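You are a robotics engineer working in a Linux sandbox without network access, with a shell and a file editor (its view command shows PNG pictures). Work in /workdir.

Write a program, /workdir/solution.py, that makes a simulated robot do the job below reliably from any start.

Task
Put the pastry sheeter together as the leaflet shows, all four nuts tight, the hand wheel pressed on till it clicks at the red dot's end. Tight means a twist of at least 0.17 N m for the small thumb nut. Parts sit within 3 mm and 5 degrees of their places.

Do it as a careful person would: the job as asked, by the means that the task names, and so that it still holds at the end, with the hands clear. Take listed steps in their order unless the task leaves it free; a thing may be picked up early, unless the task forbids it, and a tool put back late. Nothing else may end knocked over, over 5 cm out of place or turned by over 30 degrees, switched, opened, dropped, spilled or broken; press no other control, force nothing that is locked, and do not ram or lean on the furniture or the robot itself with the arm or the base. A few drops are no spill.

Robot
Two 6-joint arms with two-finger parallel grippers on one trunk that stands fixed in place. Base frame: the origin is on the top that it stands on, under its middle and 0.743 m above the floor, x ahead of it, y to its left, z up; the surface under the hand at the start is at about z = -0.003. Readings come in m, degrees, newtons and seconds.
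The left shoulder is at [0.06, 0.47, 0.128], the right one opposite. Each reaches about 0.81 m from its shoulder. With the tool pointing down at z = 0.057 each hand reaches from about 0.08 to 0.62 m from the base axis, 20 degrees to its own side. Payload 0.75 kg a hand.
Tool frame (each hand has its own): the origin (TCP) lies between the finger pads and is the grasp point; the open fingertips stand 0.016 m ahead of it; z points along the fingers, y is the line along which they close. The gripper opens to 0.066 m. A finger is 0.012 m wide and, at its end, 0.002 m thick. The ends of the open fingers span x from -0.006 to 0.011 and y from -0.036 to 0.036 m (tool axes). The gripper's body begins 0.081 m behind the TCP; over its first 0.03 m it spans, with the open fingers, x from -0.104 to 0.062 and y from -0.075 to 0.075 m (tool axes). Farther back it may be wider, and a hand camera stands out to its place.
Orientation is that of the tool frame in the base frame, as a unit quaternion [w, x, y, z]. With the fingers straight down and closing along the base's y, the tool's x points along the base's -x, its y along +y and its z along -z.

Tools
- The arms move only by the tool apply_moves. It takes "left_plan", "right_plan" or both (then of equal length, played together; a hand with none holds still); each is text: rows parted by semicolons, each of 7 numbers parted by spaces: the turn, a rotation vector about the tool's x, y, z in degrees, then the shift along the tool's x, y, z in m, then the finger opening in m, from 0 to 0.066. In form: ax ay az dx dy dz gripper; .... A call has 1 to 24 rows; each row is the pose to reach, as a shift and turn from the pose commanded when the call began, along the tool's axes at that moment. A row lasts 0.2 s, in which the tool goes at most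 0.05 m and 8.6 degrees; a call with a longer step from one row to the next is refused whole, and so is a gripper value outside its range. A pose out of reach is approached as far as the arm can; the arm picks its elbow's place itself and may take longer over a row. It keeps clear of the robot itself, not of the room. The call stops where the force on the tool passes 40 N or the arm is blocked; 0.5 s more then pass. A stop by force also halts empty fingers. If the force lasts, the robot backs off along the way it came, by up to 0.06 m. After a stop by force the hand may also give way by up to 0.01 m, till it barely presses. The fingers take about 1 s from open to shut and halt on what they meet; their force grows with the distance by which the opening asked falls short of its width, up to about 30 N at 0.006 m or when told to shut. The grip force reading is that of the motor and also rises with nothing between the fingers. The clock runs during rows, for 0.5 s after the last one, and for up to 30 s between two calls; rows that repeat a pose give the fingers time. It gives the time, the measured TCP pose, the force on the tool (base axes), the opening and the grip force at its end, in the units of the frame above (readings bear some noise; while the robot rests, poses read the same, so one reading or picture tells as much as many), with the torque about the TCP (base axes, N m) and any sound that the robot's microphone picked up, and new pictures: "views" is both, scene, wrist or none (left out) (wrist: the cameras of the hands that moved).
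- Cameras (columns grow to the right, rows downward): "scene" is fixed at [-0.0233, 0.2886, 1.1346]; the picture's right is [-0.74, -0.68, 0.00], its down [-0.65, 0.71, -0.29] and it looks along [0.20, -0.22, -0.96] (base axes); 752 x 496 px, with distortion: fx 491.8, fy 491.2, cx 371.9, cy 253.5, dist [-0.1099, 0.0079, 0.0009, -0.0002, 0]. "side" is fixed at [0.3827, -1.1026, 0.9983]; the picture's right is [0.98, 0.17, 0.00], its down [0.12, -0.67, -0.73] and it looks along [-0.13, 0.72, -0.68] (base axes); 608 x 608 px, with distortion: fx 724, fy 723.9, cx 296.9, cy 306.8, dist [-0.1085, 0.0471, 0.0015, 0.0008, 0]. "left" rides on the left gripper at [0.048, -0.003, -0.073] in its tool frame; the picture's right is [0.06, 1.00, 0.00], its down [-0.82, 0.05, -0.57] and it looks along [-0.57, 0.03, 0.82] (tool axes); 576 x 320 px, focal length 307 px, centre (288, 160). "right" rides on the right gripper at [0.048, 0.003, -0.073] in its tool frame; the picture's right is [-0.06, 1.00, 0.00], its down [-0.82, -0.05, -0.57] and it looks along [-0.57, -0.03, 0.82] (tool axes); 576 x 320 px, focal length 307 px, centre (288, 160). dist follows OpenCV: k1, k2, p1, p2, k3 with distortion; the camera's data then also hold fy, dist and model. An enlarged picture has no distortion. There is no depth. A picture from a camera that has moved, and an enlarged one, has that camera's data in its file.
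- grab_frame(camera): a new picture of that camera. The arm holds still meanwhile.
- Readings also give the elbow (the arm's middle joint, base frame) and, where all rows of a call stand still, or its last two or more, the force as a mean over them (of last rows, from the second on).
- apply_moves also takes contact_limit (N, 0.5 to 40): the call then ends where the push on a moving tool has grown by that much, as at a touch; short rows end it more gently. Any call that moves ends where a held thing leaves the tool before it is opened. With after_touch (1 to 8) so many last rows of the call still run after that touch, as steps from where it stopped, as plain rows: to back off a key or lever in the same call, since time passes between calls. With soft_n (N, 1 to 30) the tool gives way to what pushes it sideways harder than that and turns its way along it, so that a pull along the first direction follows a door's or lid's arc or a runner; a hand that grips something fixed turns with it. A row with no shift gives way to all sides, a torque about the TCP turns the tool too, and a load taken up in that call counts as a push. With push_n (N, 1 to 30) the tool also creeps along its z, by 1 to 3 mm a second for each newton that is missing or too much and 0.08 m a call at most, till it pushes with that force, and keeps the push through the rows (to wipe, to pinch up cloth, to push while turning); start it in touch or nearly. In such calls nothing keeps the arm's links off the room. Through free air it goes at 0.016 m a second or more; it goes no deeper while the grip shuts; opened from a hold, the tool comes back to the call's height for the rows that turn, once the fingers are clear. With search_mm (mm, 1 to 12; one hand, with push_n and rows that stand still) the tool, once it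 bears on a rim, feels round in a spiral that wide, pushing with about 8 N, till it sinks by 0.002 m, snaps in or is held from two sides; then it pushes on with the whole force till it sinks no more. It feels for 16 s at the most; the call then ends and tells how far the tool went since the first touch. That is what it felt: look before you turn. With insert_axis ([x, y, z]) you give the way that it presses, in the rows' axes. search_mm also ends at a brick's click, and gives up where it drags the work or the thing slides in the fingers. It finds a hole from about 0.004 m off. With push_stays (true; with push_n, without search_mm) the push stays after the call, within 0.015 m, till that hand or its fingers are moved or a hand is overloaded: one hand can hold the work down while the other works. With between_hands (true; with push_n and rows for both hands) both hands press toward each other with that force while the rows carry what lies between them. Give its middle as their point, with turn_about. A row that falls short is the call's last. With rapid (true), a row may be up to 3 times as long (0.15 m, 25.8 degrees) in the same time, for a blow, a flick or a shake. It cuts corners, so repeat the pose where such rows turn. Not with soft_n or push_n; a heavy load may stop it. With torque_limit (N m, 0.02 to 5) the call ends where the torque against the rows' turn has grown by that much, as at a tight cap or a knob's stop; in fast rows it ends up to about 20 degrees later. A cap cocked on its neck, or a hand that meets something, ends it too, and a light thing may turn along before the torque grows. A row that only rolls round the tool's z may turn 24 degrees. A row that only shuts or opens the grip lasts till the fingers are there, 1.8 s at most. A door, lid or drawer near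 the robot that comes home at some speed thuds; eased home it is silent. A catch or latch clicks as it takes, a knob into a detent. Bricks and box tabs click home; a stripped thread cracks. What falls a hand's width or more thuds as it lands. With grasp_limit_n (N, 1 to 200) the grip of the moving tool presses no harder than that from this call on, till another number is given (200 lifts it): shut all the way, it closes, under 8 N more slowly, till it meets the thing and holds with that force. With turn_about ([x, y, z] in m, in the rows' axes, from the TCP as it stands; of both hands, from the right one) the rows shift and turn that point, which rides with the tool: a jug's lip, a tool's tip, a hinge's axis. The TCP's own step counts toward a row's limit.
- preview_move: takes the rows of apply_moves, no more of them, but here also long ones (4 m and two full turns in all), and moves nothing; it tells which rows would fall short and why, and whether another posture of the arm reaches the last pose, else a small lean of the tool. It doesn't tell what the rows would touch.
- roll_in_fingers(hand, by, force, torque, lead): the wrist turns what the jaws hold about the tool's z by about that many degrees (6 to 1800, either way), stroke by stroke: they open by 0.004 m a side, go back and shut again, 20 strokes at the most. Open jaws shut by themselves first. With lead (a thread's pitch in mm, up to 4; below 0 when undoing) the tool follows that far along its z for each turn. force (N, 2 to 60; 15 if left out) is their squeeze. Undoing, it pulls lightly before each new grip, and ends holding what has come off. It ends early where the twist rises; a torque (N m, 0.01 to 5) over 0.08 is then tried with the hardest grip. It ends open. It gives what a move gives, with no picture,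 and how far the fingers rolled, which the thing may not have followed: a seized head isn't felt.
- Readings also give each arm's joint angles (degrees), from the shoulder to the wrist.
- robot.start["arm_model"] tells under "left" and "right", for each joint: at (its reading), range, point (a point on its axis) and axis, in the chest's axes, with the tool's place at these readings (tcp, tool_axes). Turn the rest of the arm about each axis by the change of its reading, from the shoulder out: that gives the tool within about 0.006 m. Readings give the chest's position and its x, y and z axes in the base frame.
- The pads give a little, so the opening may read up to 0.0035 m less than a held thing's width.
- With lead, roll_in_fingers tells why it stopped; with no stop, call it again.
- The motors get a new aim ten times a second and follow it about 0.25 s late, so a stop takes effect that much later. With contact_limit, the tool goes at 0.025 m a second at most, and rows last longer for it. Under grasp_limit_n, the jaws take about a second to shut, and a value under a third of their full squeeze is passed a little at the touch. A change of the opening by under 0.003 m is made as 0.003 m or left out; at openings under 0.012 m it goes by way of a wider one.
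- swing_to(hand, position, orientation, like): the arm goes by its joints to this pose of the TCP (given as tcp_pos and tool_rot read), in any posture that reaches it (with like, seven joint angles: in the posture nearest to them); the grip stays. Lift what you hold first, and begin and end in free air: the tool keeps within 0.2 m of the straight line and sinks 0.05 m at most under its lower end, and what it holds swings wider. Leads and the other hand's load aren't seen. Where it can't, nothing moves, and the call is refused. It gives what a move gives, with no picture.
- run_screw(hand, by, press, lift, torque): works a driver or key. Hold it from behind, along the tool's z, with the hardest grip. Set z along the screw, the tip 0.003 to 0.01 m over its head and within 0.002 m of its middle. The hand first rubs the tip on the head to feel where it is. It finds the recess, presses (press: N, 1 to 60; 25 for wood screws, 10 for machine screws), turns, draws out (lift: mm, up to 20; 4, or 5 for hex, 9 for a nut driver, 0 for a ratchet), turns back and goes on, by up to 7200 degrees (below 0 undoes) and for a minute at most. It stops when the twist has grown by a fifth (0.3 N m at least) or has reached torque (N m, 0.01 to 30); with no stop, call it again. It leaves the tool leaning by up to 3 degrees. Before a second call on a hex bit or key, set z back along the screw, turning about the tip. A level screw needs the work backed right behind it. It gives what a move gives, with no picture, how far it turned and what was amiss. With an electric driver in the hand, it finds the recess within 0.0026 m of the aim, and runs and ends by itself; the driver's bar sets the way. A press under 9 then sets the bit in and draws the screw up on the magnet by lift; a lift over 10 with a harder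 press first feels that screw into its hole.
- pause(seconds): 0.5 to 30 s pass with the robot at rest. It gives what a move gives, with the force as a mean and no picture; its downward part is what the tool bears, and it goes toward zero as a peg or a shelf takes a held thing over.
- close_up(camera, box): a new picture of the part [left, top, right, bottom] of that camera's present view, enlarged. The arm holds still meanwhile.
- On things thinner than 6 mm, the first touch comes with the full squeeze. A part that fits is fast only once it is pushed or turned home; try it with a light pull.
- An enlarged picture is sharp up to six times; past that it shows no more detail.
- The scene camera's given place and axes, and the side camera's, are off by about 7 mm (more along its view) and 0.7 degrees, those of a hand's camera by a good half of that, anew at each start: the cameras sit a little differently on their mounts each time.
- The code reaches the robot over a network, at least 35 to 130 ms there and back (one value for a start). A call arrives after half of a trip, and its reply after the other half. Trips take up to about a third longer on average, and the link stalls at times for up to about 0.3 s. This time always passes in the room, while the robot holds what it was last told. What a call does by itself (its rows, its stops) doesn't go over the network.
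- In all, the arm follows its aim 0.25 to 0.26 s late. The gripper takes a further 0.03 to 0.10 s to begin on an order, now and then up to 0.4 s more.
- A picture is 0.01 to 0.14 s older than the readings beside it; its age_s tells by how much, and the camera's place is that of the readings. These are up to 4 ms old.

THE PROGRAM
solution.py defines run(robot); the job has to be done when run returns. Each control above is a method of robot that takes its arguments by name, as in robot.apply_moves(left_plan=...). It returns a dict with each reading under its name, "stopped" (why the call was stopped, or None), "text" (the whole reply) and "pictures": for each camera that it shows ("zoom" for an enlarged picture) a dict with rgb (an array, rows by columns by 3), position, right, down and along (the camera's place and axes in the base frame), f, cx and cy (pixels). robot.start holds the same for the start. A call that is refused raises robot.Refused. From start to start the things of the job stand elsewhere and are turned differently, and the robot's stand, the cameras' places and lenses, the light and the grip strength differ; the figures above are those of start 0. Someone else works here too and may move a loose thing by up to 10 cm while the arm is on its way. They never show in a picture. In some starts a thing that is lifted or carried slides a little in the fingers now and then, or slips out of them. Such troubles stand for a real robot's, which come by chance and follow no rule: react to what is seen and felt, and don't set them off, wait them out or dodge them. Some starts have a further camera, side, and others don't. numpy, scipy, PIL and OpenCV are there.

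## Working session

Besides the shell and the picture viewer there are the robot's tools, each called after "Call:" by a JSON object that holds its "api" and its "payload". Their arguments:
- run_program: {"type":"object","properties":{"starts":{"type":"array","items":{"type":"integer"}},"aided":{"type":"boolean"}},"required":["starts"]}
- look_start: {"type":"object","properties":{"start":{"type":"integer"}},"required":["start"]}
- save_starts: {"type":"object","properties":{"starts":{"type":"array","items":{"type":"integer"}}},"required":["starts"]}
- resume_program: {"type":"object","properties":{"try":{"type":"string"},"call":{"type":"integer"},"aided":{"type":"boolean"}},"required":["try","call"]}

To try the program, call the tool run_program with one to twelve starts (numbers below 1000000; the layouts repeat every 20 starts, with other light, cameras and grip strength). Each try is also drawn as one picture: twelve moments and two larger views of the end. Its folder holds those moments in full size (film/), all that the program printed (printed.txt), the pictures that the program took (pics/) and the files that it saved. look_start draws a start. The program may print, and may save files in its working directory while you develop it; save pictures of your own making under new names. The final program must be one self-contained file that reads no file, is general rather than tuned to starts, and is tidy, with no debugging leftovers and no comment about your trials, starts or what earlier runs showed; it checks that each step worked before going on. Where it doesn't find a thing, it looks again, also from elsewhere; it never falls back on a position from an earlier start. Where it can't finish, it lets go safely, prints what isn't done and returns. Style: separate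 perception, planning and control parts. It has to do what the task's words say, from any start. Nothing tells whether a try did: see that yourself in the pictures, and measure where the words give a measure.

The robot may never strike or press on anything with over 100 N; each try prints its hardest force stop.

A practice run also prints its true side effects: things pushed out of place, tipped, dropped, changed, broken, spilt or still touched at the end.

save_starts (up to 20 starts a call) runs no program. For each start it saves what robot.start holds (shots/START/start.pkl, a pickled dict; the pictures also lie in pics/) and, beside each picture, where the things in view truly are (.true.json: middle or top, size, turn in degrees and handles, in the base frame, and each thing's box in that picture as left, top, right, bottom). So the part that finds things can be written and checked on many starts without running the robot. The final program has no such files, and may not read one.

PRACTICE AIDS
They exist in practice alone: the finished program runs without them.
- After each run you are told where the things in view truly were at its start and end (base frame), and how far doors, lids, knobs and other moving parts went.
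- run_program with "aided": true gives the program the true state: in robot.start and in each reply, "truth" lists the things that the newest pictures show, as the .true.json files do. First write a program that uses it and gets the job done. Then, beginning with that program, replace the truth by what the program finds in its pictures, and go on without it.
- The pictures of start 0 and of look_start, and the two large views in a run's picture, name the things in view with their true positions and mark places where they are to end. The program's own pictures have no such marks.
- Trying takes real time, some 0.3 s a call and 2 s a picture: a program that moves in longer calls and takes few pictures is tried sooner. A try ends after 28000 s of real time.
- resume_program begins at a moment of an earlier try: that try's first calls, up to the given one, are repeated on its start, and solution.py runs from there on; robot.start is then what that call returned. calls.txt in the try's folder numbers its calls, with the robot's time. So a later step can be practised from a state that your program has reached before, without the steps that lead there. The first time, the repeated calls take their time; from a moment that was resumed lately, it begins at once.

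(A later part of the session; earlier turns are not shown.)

```bash
cd /workdir && wc -l src/*.py && cat src/k_job.py
```

```text
   129 src/a_geom.py
   190 src/b_solids.py
   163 src/c_parts.py
   101 src/c_qarm.py
   252 src/c_rkit.py
   302 src/d_track.py
   192 src/e_find.py
   102 src/f_calib.py
   390 src/f_eyes.py
   531 src/g_plan.py
   209 src/h_arm.py
   409 src/i_hand.py
   333 src/k_job.py
  3303 total
# =============================================================================
# The job
# =============================================================================

MOST_STRIKING_FIRST = ("white roller", "board", "pan", "guard", "wheel", "blue block", "nut", "brass bearing",
                       "black bearing", "bar", "steel roller")


def parking_pose(hand):
    return shift((0.22, -0.455 * MIRROR[hand], 0.25)) @ turn(EY, 180)


class Job:
    def __init__(self, robot):
        self.robot, self.world = robot, World()
        self.arms = {hand: Arm(robot, hand) for hand in HANDS}
        for hand, arm in self.arms.items():
            arm.other = self.arms[OTHER[hand]]
        self.eyes = Eyes(robot, self.world, self.arms)
        self.handlers = {hand: Handler(arm, self.eyes) for hand, arm in self.arms.items()}

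    def park(self, arm, room=None):
        if gap(arm.tool, parking_pose(arm.hand))[0] > 0.05:
            arm.travel(room or Room(self.world, more=arm.other.bodies()), parking_pose(arm.hand))

    def calibrate(self):
        """Looks at the frame from several postures of each arm."""
        world, eyes = self.world, self.eyes
        for arm in self.arms.values():
            wide = eyes.hand_picture(arm)
            tips = [moved(arm.tool, corners[corners[:, 2] > 0]) for corners in fingertips(round(arm.width / MM)).corners]
            arm.mount = true_mount([eyes.close_to(arm, wide, tip, 50) for tip in tips], arm.mount, arm.width)
        for hand in sorted(HANDS, key=lambda hand: MIRROR[hand] * self.arms[hand].tool[1, 3]):
            self.arms[hand].swing(parking_pose(hand))
        overview = eyes.find_frame()
        calibration = Calibration(world.kit, world.frame.where, overview)
        room = Room(world, margin=0.025)
        room.level += 0.08
        target = moved(world.frame.where, world.frame.shape.middle)
        for arm in self.arms.values():
            postures = [joints_for(arm.hand, T) for distance in (0.32, 0.24)
                        for T in viewpoints(room, arm.hand, arm.mount, target, [distance])]
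            for joints in spread_out(postures, 7):
                arm.travel(room, forward(arm.hand, joints))
                calibration.add(arm, eyes.whole(arm.hand, SAME))
            self.park(arm, room)
        calibration.finish(world, self.arms)
        for name in eyes.corrections:
            eyes.true_up(name, eyes.overview(name))

    def get_ready(self):
        self.calibrate()
        search, leaflet = self.overview(), self.world.leaflet
        if leaflet:
            leaflet.where, leaflet.doubt = search.grounded(self.eyes.corrections["scene"] @ leaflet.where, SAME), 6.0
            self.world.outward[0] = leaflet.where[:3, 0]
            self.world.extent[0] = leaflet.where[:3, 0] @ leaflet.where[:3, 3] + 0.195
        for kind in filter(self.world.missing, MOST_STRIKING_FIRST):
            self.take_stock(search, kind, False, [])
        self.look_for(MOST_STRIKING_FIRST)

    def aloft(self):
        """The room for a hand that keeps above whatever may lie on the table."""
        room = Room(self.world, margin=0.005)
        room.level += 0.06
        return room

    def use(self, hand):
        self.park(self.arms[hand].other)
        return self.arms[hand]

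    def look_at(self, point, distances, count=2):
        """Brings a hand's camera to bear on a point, from another side each time."""
        room = self.aloft()
        options = [(posture_cost(hand, T) + 5 * room.share_hidden(point, moved(T, arm.mount[:3, 3])), hand, T)
                   for hand, arm in self.arms.items() if not arm.held
                   for T in itertools.islice(viewpoints(room, hand, arm.mount, point, distances), 25)]
        used = []
        for _ in range(count if options else 0):
            _, hand, tool = min(options, key=lambda option: option[0] + sum(
                np.divide(gap(self.arms[option[1]].tool, option[2]), (1, 200)))
                + sum(max(0, 3 - gap(T, option[2])[1] / 20) for T in used))
            used.append(tool)
            with contextlib.suppress(Setback):
                self.use(hand).travel(room, tool)
                yield self.arms[hand]

    def inspect(self, things):
        """Takes a closer look at what was seen from afar; gives what is truly there."""
        distances = 0.2 + 0.6 * things[0].shape.radius + np.array([0, 0.06])
        arms = self.look_at(np.mean([thing.middle for thing in things], 0), distances, 3)
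        return self.eyes.identify(arms, things) if things[1:] else self.eyes.recognise(arms, things[0])

    def overview(self, name="scene"):
        for arm in self.arms.values():
            self.park(arm)
        return self.eyes.overview(name)

    def take_stock(self, search, kind, any_face, tried):
        """Finds the parts of this kind that are not accounted for."""
        world = self.world
        for shape, where, _ in world.bodies():
            search.rule_out(shape, where)
        for things in itertools.islice(self.eyes.candidates(search, kind, any_face, tried), world.missing(kind) + 2):
            for thing in self.inspect(things):
                world.add(thing)
            if not world.missing(kind):
                return

    def searches(self, kinds):
        """Views of the table in which lost parts may be, the likeliest first."""
        world = self.world
        last = [np.r_[world.last_seen[kind][:2], world.level] for kind in kinds if kind in world.last_seen]
        near = (self.eyes.survey(arm, point) for point in last for arm in self.look_at(point, (0.26, 0.32), 3))
        yield from itertools.islice(near, 1)
        search = self.overview()
        search.rule_out(world.frame.shape, world.frame.where)
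        if world.leaflet:
            search.rule_out(world.leaflet.shape, world.leaflet.where)
        for thing in [thing for thing in world.loose + world.stands if self.eyes.is_gone(search, thing)]:
            world.forget(thing)
        yield search
        yield from near
        if "side" in self.eyes.corrections:
            yield self.overview("side")
        grid = [np.array((x, y, world.level)) for x in (0.02, 0.28, 0.52) for y in (-0.46, -0.23, 0, 0.23, 0.46)
                if x > 0.1 or abs(y) < 0.3]
        for point in sorted(grid, key=lambda point: sum(2 * np.linalg.norm(point - place) for place in last)
                            - search.share_hidden(point)):
            for arm in self.look_at(point, (0.28, 0.34), 1):
                yield self.eyes.survey(arm, point)

    def look_for(self, kinds):
        """Searches till these kinds are all there; whatever else is missing is noted on the way."""
        searches, tried = self.searches(kinds), {kind: list(self.world.doubted) for kind in PARTS}
        while any(map(self.world.missing, kinds)) and (search := next(searches, None)):
            for kind in filter(self.world.missing, MOST_STRIKING_FIRST):
                self.take_stock(search, kind, True, tried[kind])

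    def frame_guesses(self):
        world, last = self.world, self.world.frame.where
        yield last
        lie = pose(last[:3, :3], (0, 0, last[2, 3] - world.level))
        for name in self.eyes.corrections:
            for fit in self.overview(name).find(world.assembly(), spun([turn(EZ, -60) @ lie], 3, 120))[:2]:
                yield levelled(fit.where, last)

    def find_frame_again(self):
        """Tries one guess after another till two views of a hand's camera bear it out."""
        eyes, frame, last = self.eyes, self.world.frame, self.world.frame.where
        for frame.where in self.frame_guesses():
            ayes = 0
            for arm in self.look_at(frame.middle, (0.3, 0.36), 3):
                fit = eyes.sight_frame(arm, [eyes.hand_picture(arm)], frame.where, 2.5 if ayes else 6)
                if fit.score > FRAME_SEEN:
                    frame.where, ayes = levelled(fit.where, frame.where), ayes + 1
                if ayes > 1:
                    self.world.frame_is_sure = True
                    return
        frame.where = last
        raise Setback("the frame is nowhere to be seen")

    def holder(self):
        return next((handler for handler in self.handlers.values() if handler.arm.held), None)

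    def plan(self, kind, seat):
        world = self.world
        if not world.frame_is_sure:
            self.find_frame_again()
        if holder := self.holder():
            thing, hold = holder.arm.held, holder.hold()
            return next_step(world, [(thing, hold)], seat) or parking_step(world, thing, hold)
        self.look_for([kind])
        return next_step(world, [(thing, thing.where) for thing in world.loose if thing.kind == kind], seat)

    def carry_out(self, step):
        handler, partner = self.handlers[step.hand], self.handlers[OTHER[step.hand]]
        self.use(partner.hand if step.action == "take over" else step.hand)
        if step.action == "pick up":
            handler.pick_up(step)
        elif step.action == "set down":
            handler.set_down(step)
        elif step.action == "take over":
            partner.offer(step)
            handler.take_over(step)
        elif step.thing.kind == "nut":
            self.screw_on(step)
        elif step.thing.kind == "wheel":
            handler.slide_on(step)
        elif not handler.drop_in(step):
            self.press_home(step.thing, step.where @ step.twin)

    def get_clear(self):
        for handler in self.handlers.values():
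            with contextlib.suppress(Setback):
                handler.get_clear()

    def put_down(self):
        """Lays whatever is held on the table, where it is to be looked at afresh."""
        with contextlib.suppress(Setback):
            if (holder := self.holder()) and (step := parking_step(self.world, holder.arm.held, holder.hold())):
                self.carry_out(step)
                self.world.forget(step.thing)
                self.world.last_seen[step.thing.kind] = step.thing.middle

    def recover(self, step, setback):
        """Takes note of a step that has failed, and gets the hands clear."""
        world = self.world
        if step:
            world.mishaps.append(step.tool(world))
            world.last_seen[step.thing.kind] = self.arms[step.hand].tool[:3, 3]
        if isinstance(setback, Knock) or (step and step.action == "seat"):
            world.frame_is_sure = False
        self.get_clear()
        if holder := self.holder():
            holder.failures += 1
            if holder.failures > 3 or isinstance(setback, Askew):
                self.put_down()

    def press_down(self, point, newtons, give):
        """Presses on the assembly with the hand that stands better for it."""
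        room, place = Room(self.world), moved(self.world.frame.where, point)
        arm = self.use(min(HANDS, key=lambda hand: pressing_pose(room, hand, place)[0]))
        with contextlib.suppress(Setback):
            self.handlers[arm.hand].press_down(point, newtons, give)
        self.get_clear()

    def look_in_frame(self, thing, seat):
        """Looks afresh where a part sits; gives by how much it is short of its seat."""
        world, part = self.world, PARTS[thing.kind]
        beliefs = seat_beliefs(seat, (part.drops[-1] + 10) * MM)
        for arm in self.look_at(moved(world.frame.where, thing.middle), (0.2, 0.26), 4):
            try:
                if Watch(self.eyes, arm).examine(thing, beliefs, []):
                    return (thing.middle - moved(seat, thing.shape.middle)) @ part.outward
            except Setback:
                self.find_frame_again()
        world.forget(thing)
        raise Setback(f"the {thing.kind} is not in its place")

    def press_home(self, thing, seat):
        """Presses down a part that has stuck. If that does not help, it is to be taken out again."""
        world = self.world
        for newtons in (12, 20, None):
            short = self.look_in_frame(thing, seat)
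            if world.kit.is_home(thing, seat):
                return
            if newtons:
                self.press_down(thing.top, newtons, short)
        where = world.frame.where @ thing.where
        if next_step(world, [(thing, where)], min(map(world.kit.sized, PARTS[thing.kind].seats),
                                                  key=lambda T: gap(T, seat)[0])):
            world.forget(thing)
            world.add(replace(thing, where=where))
            raise Setback(f"the {thing.kind} does not sit as it should")

    def screw_on(self, step):
        """Puts the held nut on its stud and turns it tight. If the turning fails, it goes on after a fresh look."""
        nut, seat = step.thing, step.where
        self.handlers[step.hand].start_nut(step)
        for attempt in range(4):
            if attempt:
                self.find_frame_again()
                self.look_in_frame(nut, seat)
                step = screwing_step(self.world, nut, seat) or step
            try:
                if attempt:
                    self.use(step.hand)
                    self.handlers[step.hand].return_to_nut(step)
                self.handlers[step.hand].screw_down(step)
            except Setback as setback:
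                self.recover(step, setback)
            if nut.fast:
                return

    def fit(self, kind, seat):
        """Takes a part to its seat step by step, planning anew after each."""
        world, fruitless, failed = self.world, 0, []
        world.mishaps, world.doubted = [], []
        for _ in range(40):
            step = None
            try:
                step = self.plan(kind, seat)
                if step:
                    self.carry_out(step)
                elif (fruitless := fruitless + 1) > 3:
                    break
                else:
                    unreachable = [thing for thing in world.loose if thing.kind == kind]
                    world.doubted *= bool(unreachable)
                    world.doubt(unreachable)
            except Setback as setback:
                self.recover(step, setback)
                if step and step.action == "pick up":
                    failed.append(step.thing)
                    world.doubt([thing for thing in world.loose if failed.count(thing) > 2])
            if step and step.thing in world.seated:
                return
        raise Setback(f"no {kind} could be brought to its place")

    def assemble(self):
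        self.get_ready()
        for kind in PARTS:
            for seat in vacant_seats(self.world, kind):
                self.fit(kind, seat)

    def wind_up(self):
        self.get_clear()
        self.put_down()
        for arm in self.arms.values():
            with contextlib.suppress(Setback):
                self.park(arm)

    def shortcomings(self):
        seated = self.world.seated
        left = {kind: len(part.seats) - sum(thing.kind == kind for thing in seated) for kind, part in PARTS.items()}
        return ([f"{count} x {kind} not fitted" for kind, count in left.items() if count]
                + [f"a {thing.kind} is not fast" for thing in seated if thing.kind in ("nut", "wheel") and not thing.fast]
                + [f"a {thing.kind} does not sit right" for thing in seated if not any(
                    self.world.kit.is_home(thing, self.world.kit.sized(seat)) for seat in PARTS[thing.kind].seats)])


def run(robot):
    job = Job(robot)
    try:
        job.assemble()
    except (Setback, robot.Refused) as trouble:
        print(f"Stopped early: {trouble}.")
    job.wind_up()
    undone = job.shortcomings()
    print(f"Not done: {'; '.join(undone)}." if undone else "The sheeter is put together.")
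```

```bash
cd /workdir && python3 -m pyflakes solution.py 2>&1 | head; sed -n 1,330p src/i_hand.py
```

```text
python3.13: No module named pyflakes
UNITS = np.array([DEG] * 3 + [MM] * 3)
STUD_TIP, PITCH = 6.2, 1.0      # how far a nut travels in all and in a turn, mm
TIGHTENING = (0.34, 0.28, 0.24, 0.21, 0.19, 0.18, 0.175)    # N m; the fingers slip at about the second


class Handler:
    """One arm at work on parts, steered by its camera."""

    def __init__(self, arm, eyes):
        self.arm, self.hand, self.other, self.eyes, self.world = arm, arm.hand, arm.other, eyes, eyes.world
        self.frame = None       # by this arm's reckoning
        self.twin = SAME        # how the held part is to be turned against its seat
        self.rebound = None     # where to go back to after pressing
        self.failures = 0       # with the present hold
        self.hold_doubt = self.hold_score = self.watch = self.way = None

    def room(self):
        return Room(self.world, more=self.other.bodies())

    def hold(self):
        """The hold to plan from: the intended one, unless the load has slipped."""
        arm = self.arm
        far, degrees = gap(arm.hold, inverse(arm.grip.tool))
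        if far < 2.5 * MM and degrees < 5:
            return Hold(self.hand, arm.grip)
        aside, _, out = moved(arm.hold @ arm.grip.tool, FINGERTIP) - FINGERTIP
        is_firm = out < 4 * MM and abs(aside) < 0.3 * arm.held.shape.radius
        return Hold(self.hand, replace(arm.grip, tool=inverse(arm.hold), seats=arm.grip.seats and is_firm))

    def get_clear(self):
        """Raises the hand till it and its load stand free."""
        arm, room = self.arm, Room(self.world)
        if self.rebound is not None:
            arm.move(self.rebound, pace=0.004, touching=True)
            self.rebound = None
        for far in np.arange(0, 0.16, 0.01):
            tool = raised(self.hand, arm.tool, far)
            if room.clearance(tool, WIDEST, arm.load) > 8 * MM:
                break
        if far:
            arm.move(tool, pace=0.006, touching=True)
        if not arm.held and arm.opening < WIDEST:
            arm.set_fingers(WIDEST)

    def grasp(self, step, sight, short_of):
        """Closes in on a thing by sight, and shuts the fingers on it."""
        arm, thing, grip = self.arm, step.thing, step.grip
        self.rebound, seen = arm.tool, sight(None)
        for back, plays in ((0.035, (2, 2)), (0.012, (2.5, 2.5)), (0, (1.2, 1.6, 2, 2.5, 3, 3.5))):
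            for play in plays:
                arm.move(short_of(seen @ grip.tool, back), pace=0.006)
                seen = sight(seen)
                if moved(seen @ grip.tool, hand_at(step.opening).points)[:, 2].min() < self.world.level - 7 * MM:
                    raise Setback(f"the {thing.kind} has tipped")
                if gap(arm.tool, short_of(seen @ grip.tool, back))[0] < play * MM:
                    break
        if gap(arm.tool, seen @ grip.tool)[0] > 3.5 * MM:
            raise Setback(f"the hand does not get to the {thing.kind}")
        hold = grip.squared(inverse(arm.tool) @ seen)
        arm.set_fingers(0.0)
        if not max(grip.width - 4 * MM, 0.3 * MM) < arm.width < grip.width + 1.2 * MM:
            arm.set_fingers(step.opening)
            raise Setback(f"the fingers did not close on the {thing.kind} as they should")
        self.world.forget(thing)
        arm.held, arm.grip, arm.hold = thing, grip, hold
        self.frame, self.rebound, self.failures = self.world.frame.where, None, 0

    def pick_up(self, step):
        arm, thing = self.arm, step.thing
        thing.where = step.where
        arm.set_fingers(step.opening)
        arm.travel(self.room(), backed_off(self.hand, thing.where @ step.grip.tool, 0.04))
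        self.grasp(step, functools.partial(self.eyes.sight, arm, thing), functools.partial(backed_off, self.hand))
        low = arm.tool
        arm.move(raised(self.hand, low, 0.03), pace=0.008)
        self.check_hold()
        if self.hold_score < 0.22:
            arm.move(low, pace=0.004, touching=True)
            arm.let_go(step.opening - step.grip.width)
            raise Setback(f"what the fingers held was not the {thing.kind} as it was seen")

    def offer(self, step):
        self.arm.travel(self.room(), step.where @ inverse(self.arm.hold))
        self.check_hold()
        step.thing.where = self.arm.tool @ self.arm.hold

    def take_over(self, step):
        arm, giver, thing = self.arm, self.other, step.thing
        arm.set_fingers(step.opening)
        room = Room(self.world, more=giver.bodies(berth=5 * MM) + [(thing.shape, thing.where, 3 * MM)])
        arm.travel(room, drawn_back(thing.where @ step.grip.tool, 0.04))
        self.grasp(step, functools.partial(self.eyes.sight_offered, arm, giver), drawn_back)
        giver.let_go(8 * MM)
        giver.move(drawn_back(giver.tool, 0.04), pace=0.008)
        self.check_hold()

    def own_view(self):
        """The load as this hand's camera sees it, in the tool's axes."""
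        arm = self.arm
        picture, frame = self.eyes.whole(self.hand, arm.mount), inverse(arm.tool) @ self.frame
        return View(picture, arm.held.shape,
                    fingers_in(picture, arm) + [(shape, frame @ T, 0.5 * MM) for shape, T in self.world.assembly()])

    def slipped(self):
        """What is known of the hold if the load may have slid or swivelled, and how much wider to search."""
        pads = inverse(self.arm.hold) @ shift(0.5 * FINGERTIP)
        return (Belief(self.arm.grip.squared(self.arm.hold), carried(pads, spread((1.2, 5, 1.2), (2, 0.6, 2)))),
                carried(pads, spread((0, 5, 0), (2, 0, 3))))

    def check_hold(self):
        view = self.own_view()
        belief = view.refine(*self.slipped())
        self.arm.hold, self.hold_doubt, self.hold_score = belief.where, belief.doubt, belief.score
        return view.picture

    def set_down(self, step):
        arm, spot = self.arm, step.where
        arm.travel(self.room(), raised(self.hand, spot @ inverse(arm.hold), 0.025))
        self.check_hold()
        arm.settle(shift(5 * MM * EZ) @ spot @ inverse(arm.hold))
        arm.move(shift(-2 * MM * EZ) @ spot @ inverse(arm.hold), pace=0.002, touching=True)
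        step.thing.where, step.thing.propped = levelled(arm.tool @ arm.hold, spot), False
        arm.let_go(step.opening - step.grip.width)
        self.world.loose.append(step.thing)
        arm.move(backed_off(self.hand, arm.tool, 0.04))

    def post_watch(self, thing, way, picture, known):
        """Brings the other hand to where it sees a part well at these poses in the frame."""
        arm, world = self.arm, self.world
        scenes = [(self.frame @ T @ self.twin, arm.bodies(self.tool_for(T), 0.03)) for T in way]
        tool = lookout(Room(world, but=thing, margin=0.01), self.other, picture, thing.shape, scenes,
                       UNITS * PARTS[thing.kind].play, known)
        if tool is None:
            raise Setback("the other hand finds no place to watch from")
        self.other.travel(Room(world, more=arm.bodies()), tool)
        self.watch = Watch(self.eyes, self.other)

    def frame_doubt(self, picture, where):
        """What this hand's view of the frame leaves open of the load's pose, once that is here in the frame."""
        arm = self.arm
        view = picture.taken_from(where @ inverse(arm.hold) @ arm.mount)
        drawing = Drawing(view, self.world.assembly(), SAME, fingers_in(view, arm) + [(arm.held.shape, where, 0.0)])
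        prior = carried(where, spread(0.8, 3))
        return carried(inverse(where), np.linalg.inv(drawing.firmness(SAME) + np.linalg.inv(prior)))

    def in_the_way(self):
        return [(hand_at(self.arm.width), inverse(self.frame) @ self.arm.tool, 1.5 * MM)]

    def measure(self, millimetres=1.2):
        """Where the held part is in the frame, by both hands' cameras.

        Either it sits in the fingers as before, or it has slipped as one of the cameras
        suggests; the account that suits both pictures best is taken."""
        arm, own = self.arm, self.own_view()
        frame = self.eyes.sight_frame(arm, [own.picture.taken_from(arm.tool @ arm.mount)], self.frame, millimetres)
        tool = inverse(frame.where) @ arm.tool
        side = self.watch.look(arm.held, tool @ arm.hold, [(hand_at(arm.width), tool, 1.5 * MM)])
        watched = functools.partial(side.refine, origin=tool, unsure=spread(0.1, 0.15) + carried(
            inverse(tool @ arm.hold), 2 * frame.covariance))
        stayed = watched(Belief(arm.hold, self.hold_doubt + spread(0.15, 0.08)), spread(1, 1.5))
        stayed.score += own.refine(Belief(stayed.where, spread(0.1, 0.1))).score + 0.06
        best = max(stayed, watched(own.refine(*self.slipped())), key=lambda belief: belief.score)
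        led = watched(*self.slipped())
        if led.score > 0.3 and max(np.divide(gap(led.where, best.where), (1 * MM, 2))) > 1:
            checked = own.refine(Belief(led.where, 2 * led.doubt + spread(0.3, 0.3)))
            best = max(best, watched(checked), key=lambda belief: belief.score)
        arm.hold, self.hold_doubt, self.hold_score = best.where, best.doubt, best.score / 2
        where = tool @ arm.hold @ from_step(best.rest)
        self.frame = arm.tool @ arm.hold @ inverse(where)
        return where

    def tool_for(self, goal):
        return self.frame @ goal @ self.twin @ inverse(self.arm.hold)

    def bring(self, goal, pace=0.005, **options):
        """Moves the held part to a pose in the frame; gives by how much it is off."""
        self.arm.move(self.tool_for(goal), pace=pace, **options)
        return to_step(inverse(goal) @ self.measure() @ inverse(self.twin)) / UNITS

    def steer(self, goal, play, **options):
        """The same, till it is within this play; tells whether it has come anywhere near."""
        for index in range(3):
            error = np.abs(self.bring(goal, **options))
            if (error < np.multiply(play, 1 + 0.3 * index)).all():
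                break
        return (error < np.add(play, 3)).all()

    def back_out(self):
        """Takes the held part out by the way that it came; gives the setback."""
        self.arm.move(*map(self.tool_for, self.way[::-1]), pace=0.004, touching=True)
        return Setback(f"the {self.arm.held.kind} does not go into its place")

    def lower(self, top, end):
        """Lowers the held part; gives by how much it is off in the end.

        Where a corner catches on a rim, the part is eased off and aimed a little the other way."""
        def lowered(depth, pace):
            aside = np.clip(-np.mean(misses, 0), -1.5, 1.5) * (MM, MM, 0)
            return self.bring(between(top, end, depth / length) @ shift(aside), pace, touching=True)

        length, levers = gap(top, end)[0] / MM, np.ptp(self.arm.held.shape.points, axis=0)[[1, 0]] / (2 * MM)
        depth, misses = 0.0, [np.zeros(3)]
        for _ in range(24):
            aim = min(depth + (15 if depth > 6 else 7), length)
            error = lowered(aim, 0.003)
            if (np.abs(error[:5]) > (12, 7, 7, 6, 6)).any():
                break
            reached = aim - error[5]
            if reached > length - 2 or (aim == length and reached > max(12, length - 6)):
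                return error
            reached -= np.abs(error[:2]) @ levers * DEG
            if reached > min(aim - 4, max(depth + 3, 8)):
                depth, misses = reached, misses if reached < 6 else misses[:1]
            else:
                depth, misses = reached - 3, misses + [error[3:]]
                lowered(depth, 0.005)
        raise self.back_out()

    def line_up(self, step, further=()):
        """Brings the held part to just clear of its seat; gives that pose."""
        thing, part, may_doubt = step.thing, PARTS[step.thing.kind], len(self.world.mishaps) < 3
        self.frame, self.twin = self.world.frame.where, step.twin
        self.way = [step.where @ self.world.kit.sized(T) for T in part.way]
        self.arm.travel(self.room(), self.tool_for(self.way[0]))
        picture, poses = self.check_hold(), self.way + [step.where @ T for T in (part.short_by(step.drop), *further)]
        if may_doubt and belies_notch(picture, thing, self.arm.hold, shadows=0.35):
            raise Askew(f"the {thing.kind} is the wrong way up")
        known = self.hold_doubt + spread(0.2, 0.4) + self.frame_doubt(picture, poses[-1] @ self.twin)
        self.post_watch(thing, poses, picture, known)
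        self.measure(2.5)
        for goal in self.way[:-1]:
            self.steer(goal, np.multiply(part.play, 1.5) + 1)
        if not (self.steer(self.way[-1], part.play) or self.steer(self.way[-1], part.play)):
            raise self.back_out()
        if may_doubt and self.hold_score < 0.4:
            raise Askew(f"the {thing.kind} sits askew in the fingers")
        return self.way[-1]

    def leave(self, where):
        """Lets go of the part, which now sits here in the frame."""
        self.arm.held.where = where
        self.world.seated.append(self.arm.held)
        self.arm.let_go(5 * MM)

    def drop_in(self, step):
        """Lowers the held part into its seat and lets go; tells whether it is plainly home."""
        arm, thing, seat = self.arm, step.thing, step.where @ step.twin
        top, end = self.line_up(step), step.where @ PARTS[thing.kind].short_by(step.drop)
        if np.abs(self.lower(top, end)[3:5]).max() > 1 and not step.drop:
            self.steer(end, (30, 30, 2, 0.9, 0.9, 30), pace=0.002, touching=True)
        self.leave(seat)
        arm.move(raised(self.hand, arm.tool, gap(top, end)[0] + 0.02), pace=0.01)
        arm.set_fingers(WIDEST)
        return (self.watch.examine(thing, seat_beliefs(seat, step.drop), self.in_the_way())
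                and self.world.kit.is_home(thing, step.where))

    def perch(self, seat):
        """Sets the nut on the tip of its stud with a little turn; gives its pose there."""
        tip, hold = seat @ self.world.kit.sized(at(0, 0, STUD_TIP)), self.arm.hold
        for attempt in range(5):
            self.arm.move(self.tool_for(tip), pace=0.002, touching=True)
            error = self.bring(tip @ at(0, 0, -1.5, -25), 0.002, touching=True) - (0, 0, 0, 0, 0, 1.5)
            if (np.abs(error) < (4, 4, 180, 1.4, 1.4, 1 + 0.15 * attempt)).all():
                return tip
            *aside, high = self.bring(tip @ at(0, 0, 7), 0.002, touching=True)[3:]
            if high < -4.5 and np.hypot(*aside) < 2:
                return tip      # the thread holds it already
            if gap(self.arm.hold, hold)[1] > 6 or not self.steer(self.way[-1], PARTS["nut"].play):
                break
        raise self.back_out()

    def stroke(self, nut, span):
        return [self.tool_for(nut.where @ at(0, 0, -0.5, yaw)) for yaw in np.linspace(0, -span, int(span / 6.7) + 2)]

    def nearest(self, tools):
        return int(np.argmin([gap(self.arm.tool, T)[1] for T in tools]))

    def sight_frame(self, millimetres):
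        self.frame = self.eyes.sight_frame(self.arm, [self.eyes.hand_picture(self.arm)], self.frame, millimetres).where

    def feel_nut(self):
        if self.arm.width < self.arm.grip.width - 4 * MM:
            raise Setback("the fingers have no hold of the nut")

    def regrip(self, nut, span, look):
        """Turns the open fingers back round a nut, and shuts them on it."""
        arm, tools = self.arm, self.stroke(nut, span)
        arm.move(*tools[self.nearest(tools)::-1])
        if look:
            self.sight_frame(1.2)
        arm.settle(self.stroke(nut, span)[0], 1.8 * MM, 2)
        arm.set_fingers(0.0)
        self.feel_nut()

    def twist(self, nut, span, torque):
        """One stroke on a nut; tells whether the twist rose to this torque."""
        arm, tools = self.arm, self.stroke(nut, span)
        stopped = arm.move(*tools[self.nearest(tools[:-1]) + 1:], touching=True, torque_limit=torque)
        self.feel_nut()
        arm.set_fingers(wider(arm.grip.width, 9 * MM))
        return "torque" in (stopped or "")

    def nut_height(self, nut, seat):
        """Looks how far a nut still has to go, in mm."""
        self.watch.examine(nut, [Belief(nut.where, spread(0.5, (0.4, 0.4, 1.8)))], self.in_the_way())
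        height = max(0, (nut.where - seat)[2, 3] / MM)
        nut.where = seat @ at(0, 0, height)
        return height

    def run_down(self, nut, seat, span):
        """Turns a nut stroke by stroke; tells whether it has come down on its seat."""
        stalls = 0
        for count in range(int(2.2 * 360 * STUD_TIP / PITCH / span)):
            stalls = stalls + 1 if self.twist(nut, span, 0.14) else 0
            nut.where = nut.where @ at(0, 0, -0.9 * PITCH * span / 360 * (not stalls))
            look = stalls or count % int(600 / span) == 0
            is_down = look and self.nut_height(nut, seat) < min(1.2 * stalls, 3)
            self.regrip(nut, span, look)
            if is_down:
                return True
        return False

    def tighten(self, nut, span):
        for torque in TIGHTENING:
            if self.twist(nut, min(span, 60), torque):
                return True
            self.regrip(nut, span, False)
        return False

    def start_nut(self, step):
```

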